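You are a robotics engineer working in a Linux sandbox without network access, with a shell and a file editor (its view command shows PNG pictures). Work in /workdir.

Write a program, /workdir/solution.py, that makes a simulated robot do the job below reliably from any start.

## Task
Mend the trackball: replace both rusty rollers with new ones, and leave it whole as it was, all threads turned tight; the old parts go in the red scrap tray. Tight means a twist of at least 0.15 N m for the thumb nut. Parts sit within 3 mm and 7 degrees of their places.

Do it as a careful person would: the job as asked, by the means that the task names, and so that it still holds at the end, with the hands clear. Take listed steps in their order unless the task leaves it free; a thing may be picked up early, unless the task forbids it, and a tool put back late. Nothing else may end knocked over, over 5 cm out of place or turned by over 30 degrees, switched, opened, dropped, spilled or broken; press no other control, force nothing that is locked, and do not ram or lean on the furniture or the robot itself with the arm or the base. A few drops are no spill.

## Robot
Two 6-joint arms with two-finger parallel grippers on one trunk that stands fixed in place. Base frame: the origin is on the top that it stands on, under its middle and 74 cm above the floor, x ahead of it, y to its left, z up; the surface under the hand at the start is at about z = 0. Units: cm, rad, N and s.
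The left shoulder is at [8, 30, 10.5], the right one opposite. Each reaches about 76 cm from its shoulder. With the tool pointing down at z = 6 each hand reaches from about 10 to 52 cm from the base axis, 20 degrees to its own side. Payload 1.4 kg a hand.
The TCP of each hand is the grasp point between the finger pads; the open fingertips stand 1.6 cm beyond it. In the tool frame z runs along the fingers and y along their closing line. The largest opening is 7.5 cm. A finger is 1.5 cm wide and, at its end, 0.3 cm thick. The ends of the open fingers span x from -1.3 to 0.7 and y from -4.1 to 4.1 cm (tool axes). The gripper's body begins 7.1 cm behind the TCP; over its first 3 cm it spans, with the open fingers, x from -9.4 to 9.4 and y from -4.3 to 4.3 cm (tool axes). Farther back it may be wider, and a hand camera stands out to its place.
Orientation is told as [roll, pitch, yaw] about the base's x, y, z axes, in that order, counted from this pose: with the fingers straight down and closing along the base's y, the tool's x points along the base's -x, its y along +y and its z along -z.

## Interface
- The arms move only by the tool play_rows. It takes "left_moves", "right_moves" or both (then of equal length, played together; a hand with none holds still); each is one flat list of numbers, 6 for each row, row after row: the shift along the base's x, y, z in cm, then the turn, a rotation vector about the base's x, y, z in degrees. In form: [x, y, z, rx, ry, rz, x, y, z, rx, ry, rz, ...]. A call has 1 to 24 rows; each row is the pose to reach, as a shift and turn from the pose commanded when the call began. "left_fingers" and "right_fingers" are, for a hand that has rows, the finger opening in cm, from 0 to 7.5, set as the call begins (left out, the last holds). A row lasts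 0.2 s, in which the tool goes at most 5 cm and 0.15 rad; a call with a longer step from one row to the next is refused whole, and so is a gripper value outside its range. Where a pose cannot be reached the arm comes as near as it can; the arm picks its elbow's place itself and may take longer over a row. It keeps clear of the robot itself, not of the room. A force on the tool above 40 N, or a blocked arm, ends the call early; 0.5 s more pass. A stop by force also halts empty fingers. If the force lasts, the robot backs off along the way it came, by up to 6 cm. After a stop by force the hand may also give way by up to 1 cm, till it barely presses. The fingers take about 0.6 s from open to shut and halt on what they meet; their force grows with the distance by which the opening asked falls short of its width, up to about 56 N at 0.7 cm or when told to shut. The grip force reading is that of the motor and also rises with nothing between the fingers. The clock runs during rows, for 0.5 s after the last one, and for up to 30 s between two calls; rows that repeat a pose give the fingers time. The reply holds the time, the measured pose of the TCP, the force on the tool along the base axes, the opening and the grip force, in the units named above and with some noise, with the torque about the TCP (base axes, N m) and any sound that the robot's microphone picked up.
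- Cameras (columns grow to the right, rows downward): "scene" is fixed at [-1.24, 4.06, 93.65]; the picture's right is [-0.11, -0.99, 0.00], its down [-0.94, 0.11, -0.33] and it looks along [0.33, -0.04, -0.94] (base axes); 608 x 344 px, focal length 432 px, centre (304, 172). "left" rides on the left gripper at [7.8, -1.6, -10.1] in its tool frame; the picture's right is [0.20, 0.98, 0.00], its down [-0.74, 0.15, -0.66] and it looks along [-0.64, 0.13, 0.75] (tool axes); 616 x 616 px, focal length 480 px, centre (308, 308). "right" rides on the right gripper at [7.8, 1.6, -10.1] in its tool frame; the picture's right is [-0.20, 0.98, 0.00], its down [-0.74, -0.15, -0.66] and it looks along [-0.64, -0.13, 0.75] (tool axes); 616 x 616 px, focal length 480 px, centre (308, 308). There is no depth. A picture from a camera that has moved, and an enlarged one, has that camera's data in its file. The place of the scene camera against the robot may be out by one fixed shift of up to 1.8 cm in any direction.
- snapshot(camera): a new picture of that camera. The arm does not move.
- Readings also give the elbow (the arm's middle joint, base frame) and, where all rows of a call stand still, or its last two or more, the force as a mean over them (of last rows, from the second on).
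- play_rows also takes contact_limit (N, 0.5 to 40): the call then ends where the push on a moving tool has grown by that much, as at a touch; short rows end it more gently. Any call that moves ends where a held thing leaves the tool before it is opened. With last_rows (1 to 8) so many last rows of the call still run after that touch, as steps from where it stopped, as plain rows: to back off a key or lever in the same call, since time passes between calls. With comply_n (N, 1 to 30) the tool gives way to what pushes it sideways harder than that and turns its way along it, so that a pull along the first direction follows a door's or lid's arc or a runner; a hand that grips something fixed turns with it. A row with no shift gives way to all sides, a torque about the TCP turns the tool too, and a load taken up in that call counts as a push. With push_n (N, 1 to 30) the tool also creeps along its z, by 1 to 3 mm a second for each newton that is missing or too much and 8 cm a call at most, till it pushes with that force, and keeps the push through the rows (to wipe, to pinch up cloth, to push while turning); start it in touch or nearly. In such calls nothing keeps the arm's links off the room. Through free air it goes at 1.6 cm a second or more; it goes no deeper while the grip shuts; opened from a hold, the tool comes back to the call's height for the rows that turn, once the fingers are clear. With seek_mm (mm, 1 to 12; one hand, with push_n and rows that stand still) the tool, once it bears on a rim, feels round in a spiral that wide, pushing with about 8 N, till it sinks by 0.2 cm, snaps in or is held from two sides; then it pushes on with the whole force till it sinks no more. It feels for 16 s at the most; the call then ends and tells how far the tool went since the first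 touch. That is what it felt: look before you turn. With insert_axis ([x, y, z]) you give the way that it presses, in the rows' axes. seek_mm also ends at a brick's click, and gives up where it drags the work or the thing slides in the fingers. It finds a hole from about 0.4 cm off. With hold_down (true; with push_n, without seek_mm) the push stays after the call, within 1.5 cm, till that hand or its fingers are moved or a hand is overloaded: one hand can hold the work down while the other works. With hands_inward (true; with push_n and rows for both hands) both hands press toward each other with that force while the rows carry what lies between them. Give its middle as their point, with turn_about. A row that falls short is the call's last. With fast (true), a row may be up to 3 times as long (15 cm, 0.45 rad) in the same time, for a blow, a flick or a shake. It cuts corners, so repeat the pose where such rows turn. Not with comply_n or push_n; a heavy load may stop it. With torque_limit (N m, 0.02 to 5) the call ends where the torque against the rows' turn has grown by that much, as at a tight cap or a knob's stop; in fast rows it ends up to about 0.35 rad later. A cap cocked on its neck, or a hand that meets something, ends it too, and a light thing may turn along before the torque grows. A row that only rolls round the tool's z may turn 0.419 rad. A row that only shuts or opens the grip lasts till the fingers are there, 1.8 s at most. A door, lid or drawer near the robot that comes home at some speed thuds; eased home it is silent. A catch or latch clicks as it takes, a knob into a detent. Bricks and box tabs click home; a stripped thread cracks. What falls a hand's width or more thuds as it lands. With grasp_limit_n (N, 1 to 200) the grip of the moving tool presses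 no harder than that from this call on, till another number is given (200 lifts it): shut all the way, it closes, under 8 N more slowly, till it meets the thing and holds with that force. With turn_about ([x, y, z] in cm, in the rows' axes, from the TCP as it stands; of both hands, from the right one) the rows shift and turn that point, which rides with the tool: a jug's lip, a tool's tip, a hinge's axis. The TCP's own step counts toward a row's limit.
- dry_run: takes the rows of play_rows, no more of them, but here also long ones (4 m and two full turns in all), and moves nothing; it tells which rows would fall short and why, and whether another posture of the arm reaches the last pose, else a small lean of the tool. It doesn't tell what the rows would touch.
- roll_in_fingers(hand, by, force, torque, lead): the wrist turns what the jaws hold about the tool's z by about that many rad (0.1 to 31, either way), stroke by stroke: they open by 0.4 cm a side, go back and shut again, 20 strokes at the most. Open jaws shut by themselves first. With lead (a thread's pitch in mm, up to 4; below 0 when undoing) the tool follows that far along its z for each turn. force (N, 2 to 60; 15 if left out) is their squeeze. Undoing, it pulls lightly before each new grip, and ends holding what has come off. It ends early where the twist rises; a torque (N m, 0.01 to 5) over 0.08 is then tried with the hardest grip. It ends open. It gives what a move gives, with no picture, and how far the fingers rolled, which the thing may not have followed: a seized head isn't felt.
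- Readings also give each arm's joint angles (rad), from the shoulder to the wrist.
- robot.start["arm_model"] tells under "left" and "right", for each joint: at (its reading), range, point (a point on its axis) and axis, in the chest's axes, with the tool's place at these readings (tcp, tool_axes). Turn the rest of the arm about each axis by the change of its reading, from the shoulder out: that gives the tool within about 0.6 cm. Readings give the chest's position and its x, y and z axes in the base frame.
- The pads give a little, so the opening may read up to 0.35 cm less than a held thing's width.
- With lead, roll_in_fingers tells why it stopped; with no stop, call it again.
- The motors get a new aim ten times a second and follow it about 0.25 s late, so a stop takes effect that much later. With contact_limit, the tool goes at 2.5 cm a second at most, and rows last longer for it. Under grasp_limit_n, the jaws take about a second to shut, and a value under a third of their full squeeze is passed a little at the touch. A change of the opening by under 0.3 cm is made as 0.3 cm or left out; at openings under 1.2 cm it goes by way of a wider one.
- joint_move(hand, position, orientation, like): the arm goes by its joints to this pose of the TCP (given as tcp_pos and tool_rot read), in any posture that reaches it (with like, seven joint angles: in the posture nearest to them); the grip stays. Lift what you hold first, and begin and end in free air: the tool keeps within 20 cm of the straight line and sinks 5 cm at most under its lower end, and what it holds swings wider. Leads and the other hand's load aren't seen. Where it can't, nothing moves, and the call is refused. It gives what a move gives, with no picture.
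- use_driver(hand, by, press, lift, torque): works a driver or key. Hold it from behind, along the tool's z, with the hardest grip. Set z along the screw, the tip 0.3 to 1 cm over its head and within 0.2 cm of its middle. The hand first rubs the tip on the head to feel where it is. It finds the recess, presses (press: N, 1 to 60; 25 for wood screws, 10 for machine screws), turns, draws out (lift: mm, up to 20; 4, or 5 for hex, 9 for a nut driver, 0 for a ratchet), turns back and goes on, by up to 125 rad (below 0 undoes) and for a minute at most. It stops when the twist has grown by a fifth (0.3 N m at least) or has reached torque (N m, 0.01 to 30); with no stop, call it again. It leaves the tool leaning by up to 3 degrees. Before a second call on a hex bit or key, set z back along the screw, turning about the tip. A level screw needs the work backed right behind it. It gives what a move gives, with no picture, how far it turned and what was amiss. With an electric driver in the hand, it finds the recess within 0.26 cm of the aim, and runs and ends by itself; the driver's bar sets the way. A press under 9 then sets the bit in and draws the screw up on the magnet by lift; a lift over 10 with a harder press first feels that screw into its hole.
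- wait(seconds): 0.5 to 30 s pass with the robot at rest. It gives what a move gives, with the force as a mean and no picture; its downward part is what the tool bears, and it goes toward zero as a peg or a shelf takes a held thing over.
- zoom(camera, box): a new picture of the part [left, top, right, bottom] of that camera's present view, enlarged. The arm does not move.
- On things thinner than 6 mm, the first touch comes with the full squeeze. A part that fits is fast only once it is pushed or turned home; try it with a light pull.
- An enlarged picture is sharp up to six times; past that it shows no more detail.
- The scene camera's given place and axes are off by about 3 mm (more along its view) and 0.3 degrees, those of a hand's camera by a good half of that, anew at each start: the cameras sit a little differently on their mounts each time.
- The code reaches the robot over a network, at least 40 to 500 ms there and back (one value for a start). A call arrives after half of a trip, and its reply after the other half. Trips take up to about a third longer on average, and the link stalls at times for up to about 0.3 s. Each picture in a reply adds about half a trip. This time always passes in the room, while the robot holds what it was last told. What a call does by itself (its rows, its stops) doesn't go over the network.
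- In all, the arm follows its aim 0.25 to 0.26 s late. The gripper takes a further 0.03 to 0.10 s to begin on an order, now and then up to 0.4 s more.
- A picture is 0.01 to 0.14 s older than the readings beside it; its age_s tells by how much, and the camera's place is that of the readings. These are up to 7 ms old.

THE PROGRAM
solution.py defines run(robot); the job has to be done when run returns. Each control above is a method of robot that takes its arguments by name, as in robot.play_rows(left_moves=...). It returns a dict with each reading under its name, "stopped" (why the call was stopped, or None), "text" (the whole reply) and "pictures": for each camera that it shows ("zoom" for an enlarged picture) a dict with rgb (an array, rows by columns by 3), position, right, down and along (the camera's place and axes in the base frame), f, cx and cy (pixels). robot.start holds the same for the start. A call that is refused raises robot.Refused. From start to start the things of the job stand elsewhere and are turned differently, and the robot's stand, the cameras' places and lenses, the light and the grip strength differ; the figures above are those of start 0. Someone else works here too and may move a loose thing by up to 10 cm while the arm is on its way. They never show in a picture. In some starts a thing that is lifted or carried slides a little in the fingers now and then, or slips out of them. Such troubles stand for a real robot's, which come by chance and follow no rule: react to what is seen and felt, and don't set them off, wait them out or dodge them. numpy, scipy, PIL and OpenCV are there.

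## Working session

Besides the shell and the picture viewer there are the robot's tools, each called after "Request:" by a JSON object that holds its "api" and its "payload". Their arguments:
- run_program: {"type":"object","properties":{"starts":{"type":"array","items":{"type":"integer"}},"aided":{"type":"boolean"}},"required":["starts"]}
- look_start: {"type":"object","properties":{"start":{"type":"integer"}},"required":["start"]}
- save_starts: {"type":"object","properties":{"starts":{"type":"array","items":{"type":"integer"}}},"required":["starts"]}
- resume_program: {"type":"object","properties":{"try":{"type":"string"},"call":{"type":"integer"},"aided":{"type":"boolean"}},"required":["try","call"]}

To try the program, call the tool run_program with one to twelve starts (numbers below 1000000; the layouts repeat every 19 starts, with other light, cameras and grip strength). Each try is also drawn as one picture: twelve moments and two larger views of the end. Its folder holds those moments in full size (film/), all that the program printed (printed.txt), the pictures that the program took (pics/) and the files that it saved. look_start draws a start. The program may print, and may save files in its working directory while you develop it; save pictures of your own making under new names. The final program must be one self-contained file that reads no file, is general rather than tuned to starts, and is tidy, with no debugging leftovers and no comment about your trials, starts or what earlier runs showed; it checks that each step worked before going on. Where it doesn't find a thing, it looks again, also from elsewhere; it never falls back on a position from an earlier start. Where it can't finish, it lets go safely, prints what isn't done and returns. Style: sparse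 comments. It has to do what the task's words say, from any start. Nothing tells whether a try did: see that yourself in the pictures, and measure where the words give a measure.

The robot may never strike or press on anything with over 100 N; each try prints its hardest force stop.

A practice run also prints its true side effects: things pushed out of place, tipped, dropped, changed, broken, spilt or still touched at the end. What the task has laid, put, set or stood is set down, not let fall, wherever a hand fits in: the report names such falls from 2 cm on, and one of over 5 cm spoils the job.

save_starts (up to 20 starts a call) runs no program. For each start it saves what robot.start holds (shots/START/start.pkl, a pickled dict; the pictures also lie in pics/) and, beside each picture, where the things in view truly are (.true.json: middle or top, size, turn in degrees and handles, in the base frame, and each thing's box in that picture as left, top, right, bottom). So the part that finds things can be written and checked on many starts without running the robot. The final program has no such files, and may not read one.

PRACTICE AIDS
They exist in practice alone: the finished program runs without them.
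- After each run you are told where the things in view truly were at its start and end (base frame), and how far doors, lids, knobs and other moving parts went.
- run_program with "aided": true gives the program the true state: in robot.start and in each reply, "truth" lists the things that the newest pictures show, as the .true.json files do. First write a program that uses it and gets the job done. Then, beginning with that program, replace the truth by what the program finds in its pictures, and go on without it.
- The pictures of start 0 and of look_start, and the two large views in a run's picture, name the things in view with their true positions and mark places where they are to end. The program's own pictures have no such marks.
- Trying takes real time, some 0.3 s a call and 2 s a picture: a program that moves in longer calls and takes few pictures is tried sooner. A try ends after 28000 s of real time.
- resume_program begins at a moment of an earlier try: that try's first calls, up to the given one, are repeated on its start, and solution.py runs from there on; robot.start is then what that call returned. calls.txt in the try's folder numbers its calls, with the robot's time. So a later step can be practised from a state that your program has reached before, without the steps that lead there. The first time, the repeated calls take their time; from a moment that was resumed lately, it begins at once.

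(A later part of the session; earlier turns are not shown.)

Request:
{"api": "run_program", "payload": {"starts": [317,400,401,402,403,404,405,406,407,408,409,410]}}

```text
start 317: the program ran to its end; ended at 1013 s after 744 calls; force stops 0; side effects: none; picture: runs/061_start317/film.png
truly, at the start (base frame, cm): new roller middle [19.4, -7.4, 1.7], turned -138.0 degrees; new roller middle [24.2, -17.9, 2.4], turned -14.0 degrees; ball middle [36.3, 7.6, 4.9], turned -90.0 degrees; trackball cover middle [36.3, 7.6, 5.7], turned -90.0 degrees; thumb nut middle [31.3, 12.6, 6.9], turned -90.0 degrees; thumb nut middle [41.3, 2.6, 6.9], turned -90.0 degrees; red scrap tray top [44.8, -15.4, 1.8], turned 90.0 degrees; scrap tray middle [44.8, -15.4, 2.7], turned -90.0 degrees; trackball base middle [36.3, 7.6, 4.2], turned -90.0 degrees; trackball project board middle [36.3, 7.6, 1.6], turned -90.0 degrees; trackball leaflet middle [61.3, 7.6, 13.3], turned -90.0 degrees; monitor plug middle [35.1, 59.5, 0.6], turned -90.0 degrees; patch lead middle [25.5, 57.5, 0.3]; phono plug middle [34.8, 62.3, 0.6], turned -90.0 degrees; phono plug middle [34.8, 66.5, 0.6], turned -90.0 degrees; patch lead middle [25.5, 64.4, 0.3]
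truly, at the end (base frame, cm): new roller middle [39.6, 6.9, 3.6], turned -91.0 degrees; new roller middle [35.6, 10.9, 3.6], turned 180.0 degrees; ball middle [36.3, 7.6, 4.9], turned -92.0 degrees; trackball cover middle [36.3, 7.6, 5.7], turned -90.0 degrees; thumb nut middle [31.3, 12.6, 6.9], turned 62.0 degrees; thumb nut middle [41.2, 2.5, 6.9], turned 60.0 degrees; rusty roller middle [44.8, -18.4, 2.8], turned -179.0 degrees; rusty roller middle [44.9, -13.1, 2.8], turned -177.0 degrees; red scrap tray top [44.8, -15.4, 1.8], turned 90.0 degrees; patch lead middle [25.5, 64.4, 0.3]; scrap tray middle [44.8, -15.4, 2.7], turned -90.0 degrees; phono plug middle [34.8, 66.5, 0.6], turned -90.0 degrees; trackball base middle [36.3, 7.6, 4.2], turned -90.0 degrees; trackball project board middle [36.3, 7.6, 1.6], turned -90.0 degrees
The trackball is mended.

start 400: the program ran to its end; ended at 1286 s after 769 calls; force stops 0; side effects: none; picture: runs/061_start400/film.png
truly, at the start (base frame, cm): new roller middle [21.3, -19.5, 2.5], turned -147.0 degrees; new roller middle [19.0, 0.2, 2.4], turned -11.0 degrees; ball middle [31.3, 7.6, 4.9], turned -90.0 degrees; trackball cover middle [31.3, 7.6, 5.7], turned -90.0 degrees; thumb nut middle [26.3, 12.6, 6.9], turned -90.0 degrees; thumb nut middle [36.3, 2.6, 6.9], turned -90.0 degrees; red scrap tray top [39.8, -15.4, 1.8], turned 90.0 degrees; scrap tray middle [39.8, -15.4, 2.7], turned -90.0 degrees; trackball base middle [31.3, 7.6, 4.2], turned -90.0 degrees; trackball project board middle [31.3, 7.6, 1.6], turned -90.0 degrees; trackball leaflet middle [57.1, 9.7, 13.3], turned -90.0 degrees
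truly, at the end (base frame, cm): new roller middle [30.6, 10.9, 3.6], turned 180.0 degrees; ball middle [31.3, 7.6, 4.9], turned -85.0 degrees; trackball cover middle [31.2, 7.6, 5.7], turned -90.0 degrees; thumb nut middle [36.3, 2.6, 6.9], turned 110.0 degrees; rusty roller middle [39.6, -18.5, 2.9], turned 178.0 degrees; rusty roller middle [39.8, -12.7, 2.9], turned -180.0 degrees; red scrap tray top [39.8, -15.4, 1.8], turned 90.0 degrees; scrap tray middle [39.8, -15.4, 2.7], turned -90.0 degrees; trackball base middle [31.3, 7.6, 4.2], turned -90.0 degrees; trackball project board middle [31.3, 7.6, 1.6], turned -90.0 degrees; trackball leaflet middle [57.1, 9.7, 13.3], turned -90.0 degrees
The trackball is mended.

start 401: the program ran to its end; ended at 997 s after 715 calls; force stops 0; side effects: none; picture: runs/061_start401/film.png
truly, at the start (base frame, cm): new roller middle [41.2, 2.3, 2.4], turned 99.0 degrees; new roller middle [9.3, -5.4, 1.1], turned -143.0 degrees; ball middle [31.3, 7.6, 4.9], turned -90.0 degrees; trackball cover middle [31.3, 7.6, 5.7], turned -90.0 degrees; thumb nut middle [26.3, 12.6, 6.9], turned -90.0 degrees; thumb nut middle [36.3, 2.6, 6.9], turned -90.0 degrees; red scrap tray top [39.8, -15.4, 1.8], turned 90.0 degrees; scrap tray middle [39.8, -15.4, 2.7], turned -90.0 degrees; trackball base middle [31.3, 7.6, 4.2], turned -90.0 degrees; trackball project board middle [31.3, 7.6, 1.6], turned -90.0 degrees; trackball leaflet middle [56.8, 6.5, 13.3], turned -91.0 degrees
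truly, at the end (base frame, cm): new roller middle [30.6, 10.9, 3.6], turned -180.0 degrees; new roller middle [34.6, 6.9, 3.6], turned -90.0 degrees; ball middle [31.3, 7.6, 4.9], turned -92.0 degrees; trackball cover middle [31.2, 7.6, 5.7], turned -90.0 degrees; thumb nut middle [26.3, 12.6, 6.9], turned 70.0 degrees; thumb nut middle [36.3, 2.6, 6.9], turned 84.0 degrees; rusty roller middle [39.8, -18.6, 2.9], turned -180.0 degrees; rusty roller middle [40.0, -12.8, 2.9], turned -180.0 degrees; red scrap tray top [39.8, -15.4, 1.8], turned 90.0 degrees; scrap tray middle [39.8, -15.4, 2.7], turned -90.0 degrees; trackball base middle [31.3, 7.6, 4.2], turned -90.0 degrees; trackball project board middle [31.3, 7.6, 1.6], turned -90.0 degrees
The trackball is mended.

start 402: the program ran to its end; ended at 1184 s after 844 calls; force stops 0; side effects: none; picture: runs/061_start402/film.png
truly, at the start (base frame, cm): new roller middle [23.8, 1.6, 2.4], turned 78.0 degrees; new roller middle [25.5, -26.7, 2.4], turned -58.0 degrees; ball middle [36.3, 2.6, 4.9], turned -90.0 degrees; trackball cover middle [36.3, 2.6, 5.7], turned -90.0 degrees; thumb nut middle [31.3, 7.6, 6.9], turned -90.0 degrees; thumb nut middle [41.3, -2.4, 6.9], turned -90.0 degrees; red scrap tray top [44.8, -20.4, 1.8], turned 90.0 degrees; scrap tray middle [44.8, -20.4, 2.7], turned -90.0 degrees; trackball base middle [36.3, 2.6, 4.2], turned -90.0 degrees; trackball project board middle [36.3, 2.6, 1.6], turned -90.0 degrees; trackball leaflet middle [62.4, 3.5, 13.3], turned -91.0 degrees
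truly, at the end (base frame, cm): new roller middle [35.6, 5.9, 3.6], turned 179.0 degrees; new roller middle [39.6, 1.9, 3.6], turned -91.0 degrees; ball middle [36.3, 2.6, 4.9], turned -79.0 degrees; trackball cover middle [36.4, 2.6, 5.7], turned -91.0 degrees; thumb nut middle [31.4, 7.7, 6.9], turned 73.0 degrees; rusty roller middle [44.7, -23.2, 2.9], turned 179.0 degrees; rusty roller middle [44.9, -17.5, 2.9], turned -180.0 degrees; red scrap tray top [44.8, -20.4, 1.8], turned 90.0 degrees; scrap tray middle [44.8, -20.4, 2.7], turned -90.0 degrees; trackball base middle [36.3, 2.6, 4.2], turned -91.0 degrees; trackball project board middle [36.3, 2.6, 1.6], turned -90.0 degrees
Mishap: a thumb nut is not where it was
The trackball is mended.

start 403: the program ran to its end; ended at 1106 s after 741 calls; force stops 0; side effects: none; picture: runs/061_start403/film.png
truly, at the start (base frame, cm): new roller middle [17.3, -8.7, 2.4], turned -104.0 degrees; new roller middle [29.4, -2.6, 2.4], turned -148.0 degrees; ball middle [31.3, 7.6, 4.9], turned -90.0 degrees; trackball cover middle [31.3, 7.6, 5.7], turned -90.0 degrees; thumb nut middle [26.3, 12.6, 6.9], turned -90.0 degrees; thumb nut middle [36.3, 2.6, 6.9], turned -90.0 degrees; red scrap tray top [38.2, -14.6, 1.8], turned 99.0 degrees; scrap tray middle [38.2, -14.6, 2.7], turned -81.0 degrees; trackball base middle [31.3, 7.6, 4.2], turned -90.0 degrees; trackball project board middle [31.3, 7.6, 1.6], turned -90.0 degrees; trackball leaflet middle [57.0, 8.5, 13.3], turned -90.0 degrees
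truly, at the end (base frame, cm): new roller middle [34.6, 6.8, 3.6], turned -91.0 degrees; ball middle [31.3, 7.6, 4.9], turned -46.0 degrees; trackball cover middle [31.2, 7.6, 5.7], turned -91.0 degrees; thumb nut middle [36.2, 2.5, 6.9], turned 116.0 degrees; rusty roller middle [38.8, -17.7, 2.9], turned -171.0 degrees; scrap tray middle [38.2, -14.6, 2.7], turned -80.0 degrees; trackball base middle [31.3, 7.6, 4.2], turned -91.0 degrees; trackball project board middle [31.3, 7.6, 1.6], turned -90.0 degrees; trackball leaflet middle [57.0, 8.5, 13.3], turned -90.0 degrees
The trackball is mended.

start 404: the program ran to its end; ended at 1202 s after 713 calls; force stops 0; side effects: none; picture: runs/061_start404/film.png
truly, at the start (base frame, cm): new roller middle [41.6, -3.9, 2.4], turned 112.0 degrees; new roller middle [34.8, -13.5, 2.5], turned 94.0 degrees; ball middle [31.3, -2.4, 4.9], turned -90.0 degrees; trackball cover middle [31.3, -2.4, 5.7], turned -90.0 degrees; thumb nut middle [26.3, 2.6, 6.9], turned -90.0 degrees; thumb nut middle [36.3, -7.4, 6.9], turned -90.0 degrees; red scrap tray top [39.8, -25.4, 1.8], turned 90.0 degrees; scrap tray middle [39.8, -25.4, 2.7], turned -90.0 degrees; trackball base middle [31.3, -2.4, 4.2], turned -90.0 degrees; trackball project board middle [31.3, -2.4, 1.6], turned -90.0 degrees; trackball leaflet middle [56.3, -2.4, 13.3], turned -90.0 degrees
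truly, at the end (base frame, cm): ball middle [31.3, -2.4, 4.9], turned -96.0 degrees; trackball cover middle [31.3, -2.5, 5.7], turned -90.0 degrees; thumb nut middle [26.3, 2.6, 6.9], turned 40.0 degrees; thumb nut middle [36.2, -7.5, 6.9], turned 61.0 degrees; rusty roller middle [39.8, -28.2, 2.9], turned 179.0 degrees; rusty roller middle [39.8, -22.5, 2.9], turned 179.0 degrees; red scrap tray top [39.8, -25.4, 1.8], turned 90.0 degrees; scrap tray middle [39.8, -25.4, 2.7], turned -90.0 degrees; trackball base middle [31.3, -2.4, 4.2], turned -90.0 degrees; trackball project board middle [31.3, -2.4, 1.6], turned -90.0 degrees; trackball leaflet middle [56.3, -2.4, 13.3], turned -90.0 degrees
The trackball is mended.

start 405: the program ran to its end; ended at 1121 s after 764 calls; force stops 0; side effects: none; picture: runs/061_start405/film.png
truly, at the start (base frame, cm): new roller middle [18.9, 14.4, 2.4], turned 143.0 degrees; new roller middle [24.6, -14.8, 2.5], turned -76.0 degrees; ball middle [31.3, 7.6, 4.9], turned -90.0 degrees; trackball cover middle [31.3, 7.6, 5.7], turned -90.0 degrees; thumb nut middle [26.3, 12.6, 6.9], turned -90.0 degrees; thumb nut middle [36.3, 2.6, 6.9], turned -90.0 degrees; red scrap tray top [39.8, -15.4, 1.8], turned 90.0 degrees; scrap tray middle [39.8, -15.4, 2.7], turned -90.0 degrees; trackball base middle [31.3, 7.6, 4.2], turned -90.0 degrees; trackball project board middle [31.3, 7.6, 1.6], turned -90.0 degrees; trackball leaflet middle [56.7, 8.5, 13.3], turned -90.0 degrees; patch lead middle [20.5, 57.5, 0.3]; phono plug middle [29.8, 66.5, 0.6], turned -90.0 degrees; patch lead middle [20.5, 64.4, 0.3]
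truly, at the end (base frame, cm): new roller middle [34.6, 6.9, 3.6], turned -90.0 degrees; new roller middle [30.5, 11.0, 3.6], turned -180.0 degrees; ball middle [31.3, 7.7, 4.9], turned -91.0 degrees; trackball cover middle [31.2, 7.7, 5.7], turned -90.0 degrees; thumb nut middle [26.2, 12.6, 6.9], turned 80.0 degrees; thumb nut middle [36.2, 2.6, 6.9], turned 61.0 degrees; rusty roller middle [39.6, -18.3, 2.9], turned 178.0 degrees; rusty roller middle [39.7, -13.0, 2.9], turned -178.0 degrees; red scrap tray top [39.8, -15.4, 1.8], turned 90.0 degrees; monitor plug middle [30.1, 55.3, 0.6], turned -90.0 degrees; patch lead middle [20.5, 57.5, 0.3]; scrap tray middle [39.8, -15.4, 2.7], turned -90.0 degrees; phono plug middle [29.8, 62.3, 0.6], turned -90.0 degrees; trackball base middle [31.2, 7.6, 4.2], turned -90.0 degrees; trackball project board middle [31.3, 7.6, 1.6], turned -90.0 degrees; trackball leaflet middle [56.7, 8.5, 13.3], turned -90.0 degrees
Mishap: a rusty roller is not properly in the hand
Mishap: the fingers missed a rusty roller
Mishap: a cover is not where it was
The trackball is mended.

start 406: the program ran to its end; ended at 1100 s after 702 calls; force stops 0; side effects: none; picture: runs/061_start406/film.png
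truly, at the start (base frame, cm): new roller middle [18.7, 6.8, 2.4], turned 152.0 degrees; new roller middle [21.2, 14.5, 2.4], turned 106.0 degrees; ball middle [31.3, 7.6, 4.9], turned -90.0 degrees; trackball cover middle [31.3, 7.6, 5.7], turned -90.0 degrees; thumb nut middle [26.3, 12.6, 6.9], turned -90.0 degrees; thumb nut middle [36.3, 2.6, 6.9], turned -90.0 degrees; red scrap tray top [39.8, -15.4, 1.8], turned 90.0 degrees; scrap tray middle [39.8, -15.4, 2.7], turned -90.0 degrees; trackball base middle [31.3, 7.6, 4.2], turned -90.0 degrees; trackball project board middle [31.3, 7.6, 1.6], turned -90.0 degrees; trackball leaflet middle [57.2, 6.4, 13.3], turned -89.0 degrees; patch lead middle [20.5, 57.5, 0.3]; phono plug middle [29.8, 62.3, 0.6], turned -90.0 degrees; phono plug middle [29.8, 66.5, 0.6], turned -90.0 degrees; patch lead middle [20.5, 64.4, 0.3]
truly, at the end (base frame, cm): new roller middle [34.7, 6.8, 3.6], turned -91.0 degrees; ball middle [31.4, 7.6, 4.9], turned -88.0 degrees; trackball cover middle [31.4, 7.7, 5.7], turned -90.0 degrees; thumb nut middle [26.4, 12.6, 6.9], turned 56.0 degrees; thumb nut middle [36.3, 2.6, 6.9], turned 38.0 degrees; rusty roller middle [39.8, -18.4, 2.9], turned 180.0 degrees; rusty roller middle [39.7, -12.3, 2.9], turned 179.0 degrees; red scrap tray top [39.8, -15.4, 1.8], turned 90.0 degrees; scrap tray middle [39.8, -15.4, 2.7], turned -90.0 degrees; trackball base middle [31.3, 7.6, 4.2], turned -90.0 degrees; trackball project board middle [31.3, 7.6, 1.6], turned -90.0 degrees
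The trackball is mended.

start 407: the program ran to its end; ended at 1164 s after 707 calls; force stops 0; side effects: none; picture: runs/061_start407/film.png
truly, at the start (base frame, cm): new roller middle [18.4, -20.9, 2.4], turned -141.0 degrees; new roller middle [18.3, 6.4, 2.4], turned -130.0 degrees; ball middle [31.3, 7.6, 4.9], turned -90.0 degrees; trackball cover middle [31.3, 7.6, 5.7], turned -90.0 degrees; thumb nut middle [26.3, 12.6, 6.9], turned -90.0 degrees; thumb nut middle [36.3, 2.6, 6.9], turned -90.0 degrees; red scrap tray top [38.0, -13.7, 1.8], turned 101.0 degrees; scrap tray middle [38.0, -13.7, 2.7], turned -79.0 degrees; trackball base middle [31.3, 7.6, 4.2], turned -90.0 degrees; trackball project board middle [31.3, 7.6, 1.6], turned -90.0 degrees; monitor plug middle [30.1, 55.3, 0.6], turned -90.0 degrees; trackball leaflet middle [57.1, 4.4, 13.3], turned -90.0 degrees; monitor plug middle [30.1, 59.5, 0.6], turned -90.0 degrees; patch lead middle [20.5, 57.5, 0.3]; phono plug middle [29.8, 62.3, 0.6], turned -90.0 degrees
truly, at the end (base frame, cm): new roller middle [30.5, 10.9, 3.6], turned -180.0 degrees; new roller middle [34.6, 6.9, 3.6], turned -90.0 degrees; ball middle [31.3, 7.6, 4.9], turned -91.0 degrees; trackball cover middle [31.3, 7.6, 5.7], turned -90.0 degrees; thumb nut middle [36.3, 2.6, 6.9], turned 65.0 degrees; rusty roller middle [38.5, -16.8, 2.9], turned -169.0 degrees; rusty roller middle [37.5, -11.0, 2.8], turned -169.0 degrees; red scrap tray top [38.0, -13.7, 1.8], turned 101.0 degrees; monitor plug middle [30.1, 55.3, 0.6], turned -90.0 degrees; patch lead middle [20.5, 57.5, 0.3]; monitor plug middle [30.1, 59.5, 0.6], turned -90.0 degrees; scrap tray middle [38.0, -13.7, 2.7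], turned -79.0 degrees; phono plug middle [29.8, 62.3, 0.6], turned -90.0 degrees; trackball base middle [31.3, 7.6, 4.2], turned -90.0 degrees; trackball project board middle [31.3, 7.6, 1.6], turned -90.0 degrees
The trackball is mended.

start 408: the program ran to its end; ended at 1053 s after 773 calls; force stops 0; side effects: none; picture: runs/061_start408/film.png
truly, at the start (base frame, cm): new roller middle [24.2, -10.1, 2.5], turned -133.0 degrees; new roller middle [17.2, 11.8, 2.2], turned -162.0 degrees; ball middle [31.3, 7.6, 4.9], turned -90.0 degrees; trackball cover middle [31.3, 7.6, 5.7], turned -90.0 degrees; thumb nut middle [26.3, 12.6, 6.9], turned -90.0 degrees; thumb nut middle [36.3, 2.6, 6.9], turned -90.0 degrees; red scrap tray top [39.8, -15.4, 1.8], turned 90.0 degrees; scrap tray middle [39.8, -15.4, 2.7], turned -90.0 degrees; trackball base middle [31.3, 7.6, 4.2], turned -90.0 degrees; trackball project board middle [31.3, 7.6, 1.6], turned -90.0 degrees; trackball leaflet middle [56.3, 7.6, 13.3], turned -90.0 degrees
truly, at the end (base frame, cm): new roller middle [34.6, 6.9, 3.6], turned -90.0 degrees; new roller middle [30.6, 10.9, 3.6], turned 179.0 degrees; ball middle [31.3, 7.6, 4.9], turned -45.0 degrees; trackball cover middle [31.2, 7.6, 5.7], turned -90.0 degrees; thumb nut middle [26.3, 12.6, 6.9], turned 49.0 degrees; thumb nut middle [36.3, 2.6, 6.9], turned 78.0 degrees; rusty roller middle [39.9, -18.5, 2.9], turned -180.0 degrees; rusty roller middle [40.0, -12.2, 2.9], turned 177.0 degrees; red scrap tray top [39.8, -15.4, 1.8], turned 90.0 degrees; scrap tray middle [39.8, -15.4, 2.7], turned -90.0 degrees; trackball base middle [31.3, 7.6, 4.2], turned -90.0 degrees; trackball project board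 middle [31.3, 7.6, 1.6], turned -90.0 degrees
Mishap: a new roller is not properly in the hand
Mishap: the hand was stopped on its way down
The trackball is mended.

start 409: the program ran to its end; ended at 1212 s after 782 calls; force stops 0; side effects: none; picture: runs/061_start409/film.png
truly, at the start (base frame, cm): new roller middle [22.5, 6.1, 2.3], turned -23.0 degrees; new roller middle [16.0, -12.2, 1.1], turned -127.0 degrees; ball middle [36.3, 7.6, 4.9], turned -90.0 degrees; trackball cover middle [36.3, 7.6, 5.7], turned -90.0 degrees; thumb nut middle [31.3, 12.6, 6.9], turned -90.0 degrees; thumb nut middle [41.3, 2.6, 6.9], turned -90.0 degrees; red scrap tray top [44.8, -15.4, 1.8], turned 90.0 degrees; scrap tray middle [44.8, -15.4, 2.7], turned -90.0 degrees; trackball base middle [36.3, 7.6, 4.2], turned -90.0 degrees; trackball project board middle [36.3, 7.6, 1.6], turned -90.0 degrees; monitor plug middle [35.1, 55.3, 0.6], turned -90.0 degrees; trackball leaflet middle [61.3, 7.6, 13.3], turned -90.0 degrees; monitor plug middle [35.1, 59.5, 0.6], turned -90.0 degrees; patch lead middle [25.5, 57.5, 0.3]; phono plug middle [34.8, 62.3, 0.6], turned -90.0 degrees; phono plug middle [34.8, 66.5, 0.6], turned -90.0 degrees
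truly, at the end (base frame, cm): new roller middle [35.6, 11.0, 3.6], turned -180.0 degrees; new roller middle [39.7, 6.9, 3.6], turned -90.0 degrees; ball middle [36.4, 7.6, 4.9], turned -41.0 degrees; trackball cover middle [36.4, 7.7, 5.7], turned -90.0 degrees; thumb nut middle [31.3, 12.6, 6.9], turned 87.0 degrees; thumb nut middle [41.4, 2.6, 6.9], turned -24.0 degrees; rusty roller middle [45.1, -18.2, 2.9], turned 178.0 degrees; rusty roller middle [44.8, -13.0, 2.9], turned -177.0 degrees; red scrap tray top [44.8, -15.4, 1.8], turned 90.0 degrees; patch lead middle [25.5, 57.5, 0.3]; monitor plug middle [35.1, 55.3, 0.6], turned -90.0 degrees; monitor plug middle [35.1, 59.5, 0.6], turned -90.0 degrees; phono plug middle [34.8, 62.3, 0.6], turned -90.0 degrees; patch lead middle [25.5, 64.4, 0.3]; scrap tray middle [44.8, -15.4, 2.7], turned -90.0 degrees; phono plug middle [34.8, 66.5, 0.6], turned -90.0 degrees
The trackball is mended.

start 410: the program ran to its end; ended at 1018 s after 736 calls; force stops 0; side effects: none; picture: runs/061_start410/film.png
truly, at the start (base frame, cm): new roller middle [30.8, 9.2, 2.4], turned 80.0 degrees; new roller middle [20.1, -15.6, 1.8], turned 132.0 degrees; ball middle [36.3, -2.4, 4.9], turned -90.0 degrees; trackball cover middle [36.3, -2.4, 5.7], turned -90.0 degrees; thumb nut middle [31.3, 2.6, 6.9], turned -90.0 degrees; thumb nut middle [41.3, -7.4, 6.9], turned -90.0 degrees; red scrap tray top [44.8, -25.4, 1.8], turned 90.0 degrees; scrap tray middle [44.8, -25.4, 2.7], turned -90.0 degrees; patch lead middle [25.5, 47.5, 0.3]; trackball base middle [36.3, -2.4, 4.2], turned -90.0 degrees; phono plug middle [34.8, 56.5, 0.6], turned -90.0 degrees; trackball project board middle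 [36.3, -2.4, 1.6], turned -90.0 degrees; patch lead middle [25.5, 54.4, 0.3]; trackball leaflet middle [62.4, 0.1, 13.3], turned -90.0 degrees
truly, at the end (base frame, cm): ball middle [36.3, -2.4, 4.9], turned -48.0 degrees; trackball cover middle [36.3, -2.3, 5.7], turned -91.0 degrees; thumb nut middle [31.4, 2.7, 6.9], turned 80.0 degrees; thumb nut middle [41.2, -7.5, 6.9], turned 107.0 degrees; rusty roller middle [44.7, -28.6, 2.8], turned -180.0 degrees; rusty roller middle [44.7, -22.8, 2.9], turned -179.0 degrees; red scrap tray top [44.8, -25.4, 1.8], turned 90.0 degrees; patch lead middle [25.5, 47.5, 0.3]; patch lead middle [25.5, 54.4, 0.3]; scrap tray middle [44.8, -25.4, 2.7], turned -90.0 degrees; trackball base middle [36.3, -2.4, 4.2], turned -91.0 degrees; trackball project board middle [36.3, -2.4, 1.6], turned -90.0 degrees
The trackball is mended.
```

```bash
cd /workdir && cat > chk.py <<'E'
import sys, os, cv2, numpy as np
tag, out, starts = sys.argv[1], sys.argv[2], sys.argv[3:]
rows=[]
for s in starts:
    d=f'runs/{tag}_start{s}/pics'
    pics=sorted((f for f in os.listdir(d) if f.endswith('png') and 'zoom' not in f and 'scene' not in f), key=lambda f:int(f.split('_')[0]))
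    row=[]
    for f in pics[-5:]:
        im=cv2.resize(cv2.imread(d+'/'+f)[:460],(310,232),interpolation=cv2.INTER_AREA)
        cv2.putText(im,f'{s} {f[:-4]}',(3,14),0,0.5,(0,255,255),1); row.append(im)
    rows.append(np.hstack(row))
cv2.imwrite(out,np.vstack(rows))
E
python chk.py 061 v/a.png 400 402 403 407 409
```

```text
(no output)
```

View /workdir/v/a.png

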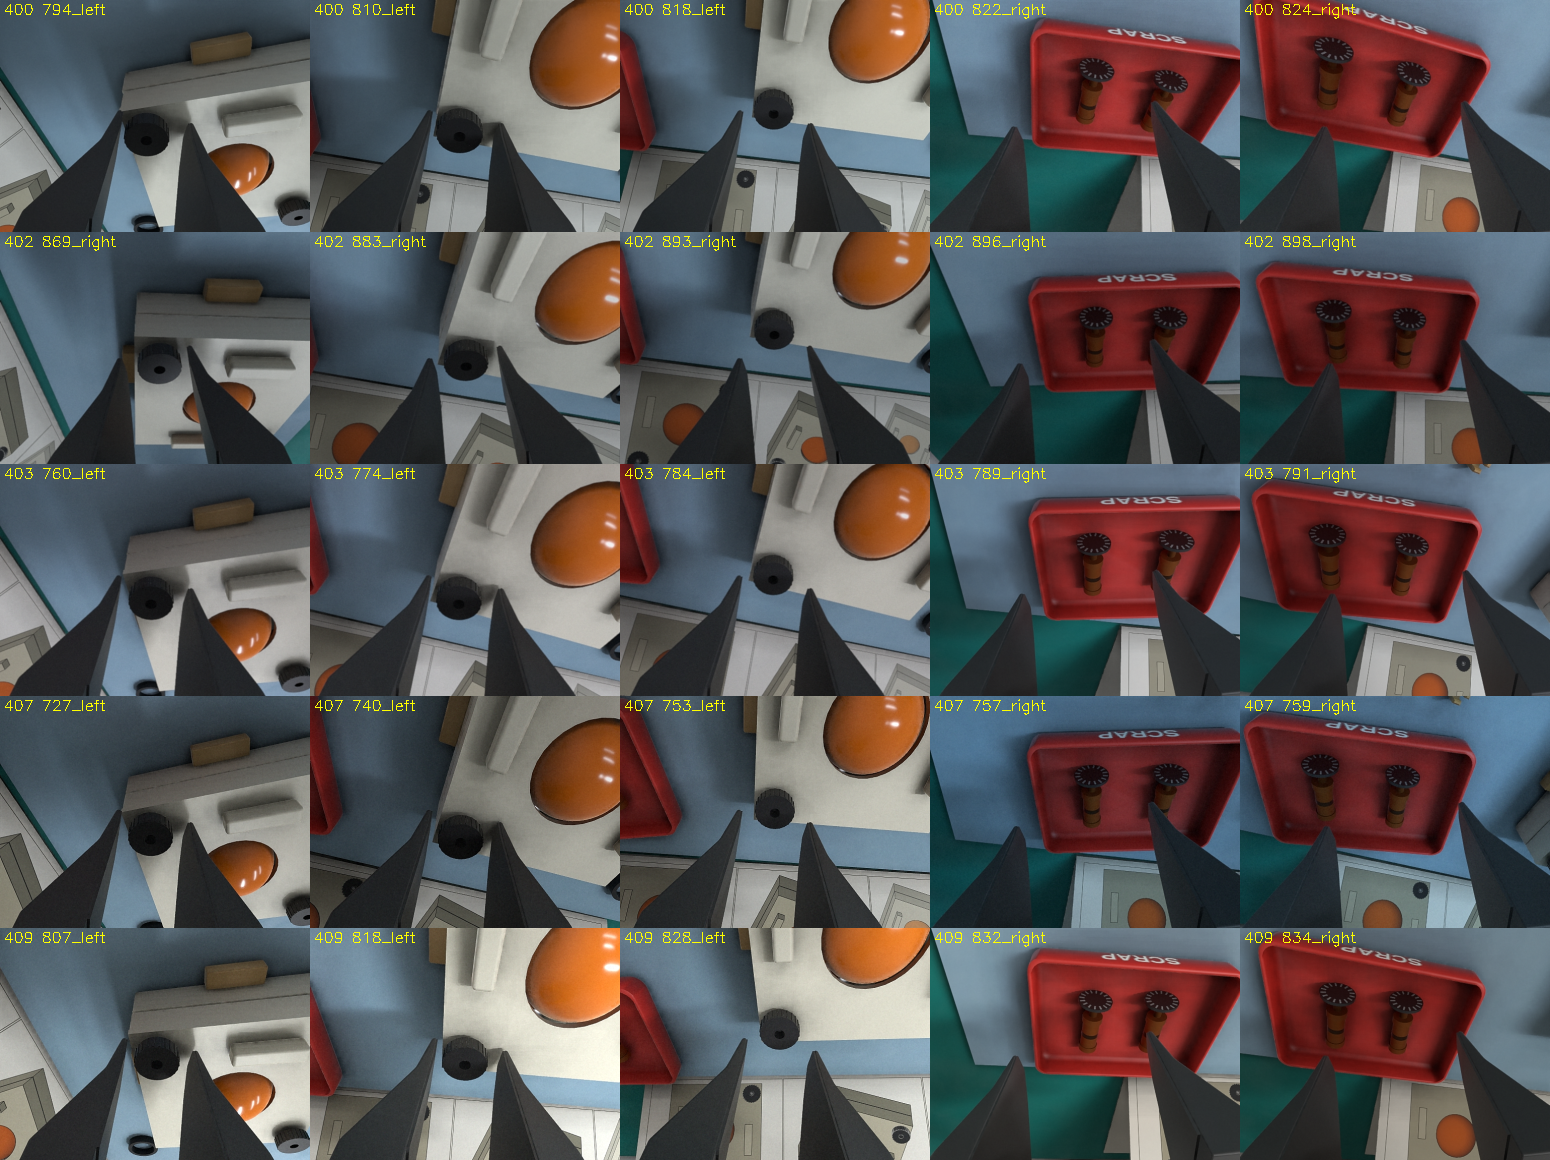

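```bash
cd /workdir && cat > chk2.py <<'E'
import sys, os, cv2, numpy as np
tag, out, starts = sys.argv[1], sys.argv[2], sys.argv[3:]
rows=[]
for s in starts:
    d=f'runs/{tag}_start{s}/pics'
    pics=sorted((f for f in os.listdir(d) if f.endswith('png') and 'zoom' not in f and 'scene' not in f), key=lambda f:int(f.split('_')[0]))
    area=[]
    for f in pics:
        h=cv2.cvtColor(cv2.imread(d+'/'+f),cv2.COLOR_BGR2HSV)[150:420,180:440]
        area.append(((h[...,0]>4)&(h[...,0]<20)&(h[...,1]>170)&(h[...,2]>60)).mean())
    big=[k for k,a in enumerate(area) if a>0.25 and k>len(pics)*0.45]
    first=big[0]; last=first
    while last+1 in big or last+2 in big: last+=1
    row=[]
    for k in (first-4,first-3,first-2,last-1,last):
        f=pics[k]
        im=cv2.resize(cv2.imread(d+'/'+f)[:460],(310,232),interpolation=cv2.INTER_AREA)
        cv2.putText(im,f'{s} {f[:-4]}',(3,14),0,0.5,(0,255,255),1); row.append(im)
    rows.append(np.hstack(row))
cv2.imwrite(out,np.vstack(rows))
E
python chk2.py 061 v/a.png 400 403 404 406 410
```

```text
(no output)
```

View /workdir/v/a.png

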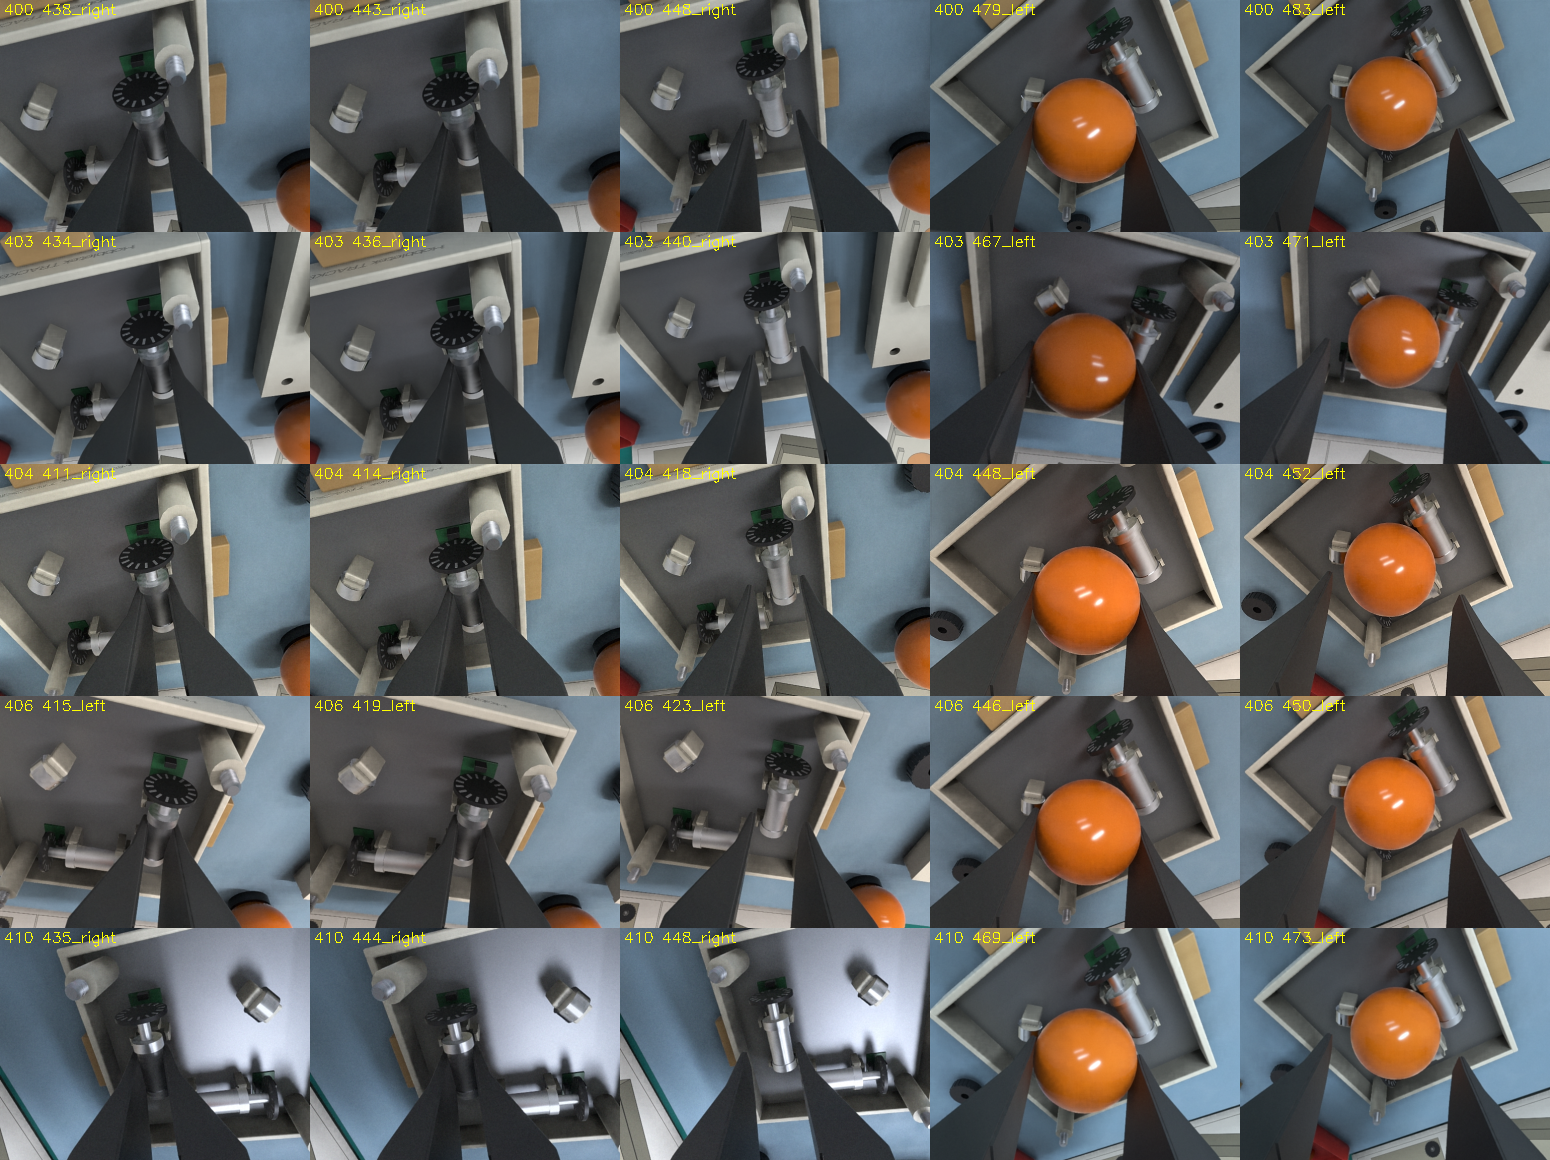

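```bash
cd /workdir && python - <<'E'
import os,cv2,numpy as np
def m(s,lo,hi,out):
    d=f'runs/061_start{s}/pics'
    pics=sorted((f for f in os.listdir(d) if f.endswith('png') and 'zoom' not in f and 'scene' not in f), key=lambda f:int(f.split('_')[0]))
    pics=[f for f in pics if lo<=int(f.split('_')[0])<=hi][:42]
    ims=[]
    for f in pics:
        im=cv2.resize(cv2.imread(d+'/'+f)[:460],(220,164),interpolation=cv2.INTER_AREA); cv2.putText(im,f[:-4],(3,14),0,0.45,(0,255,255),1); ims.append(im)
    while len(ims)%7: ims.append(ims[0]*0)
    cv2.imwrite(out,np.vstack([np.hstack(ims[k:k+7]) for k in range(0,len(ims),7)]))
m(405,275,400,'v/a.png'); m(408,350,520,'v/b.png')
E
```

```text
(no output)
```

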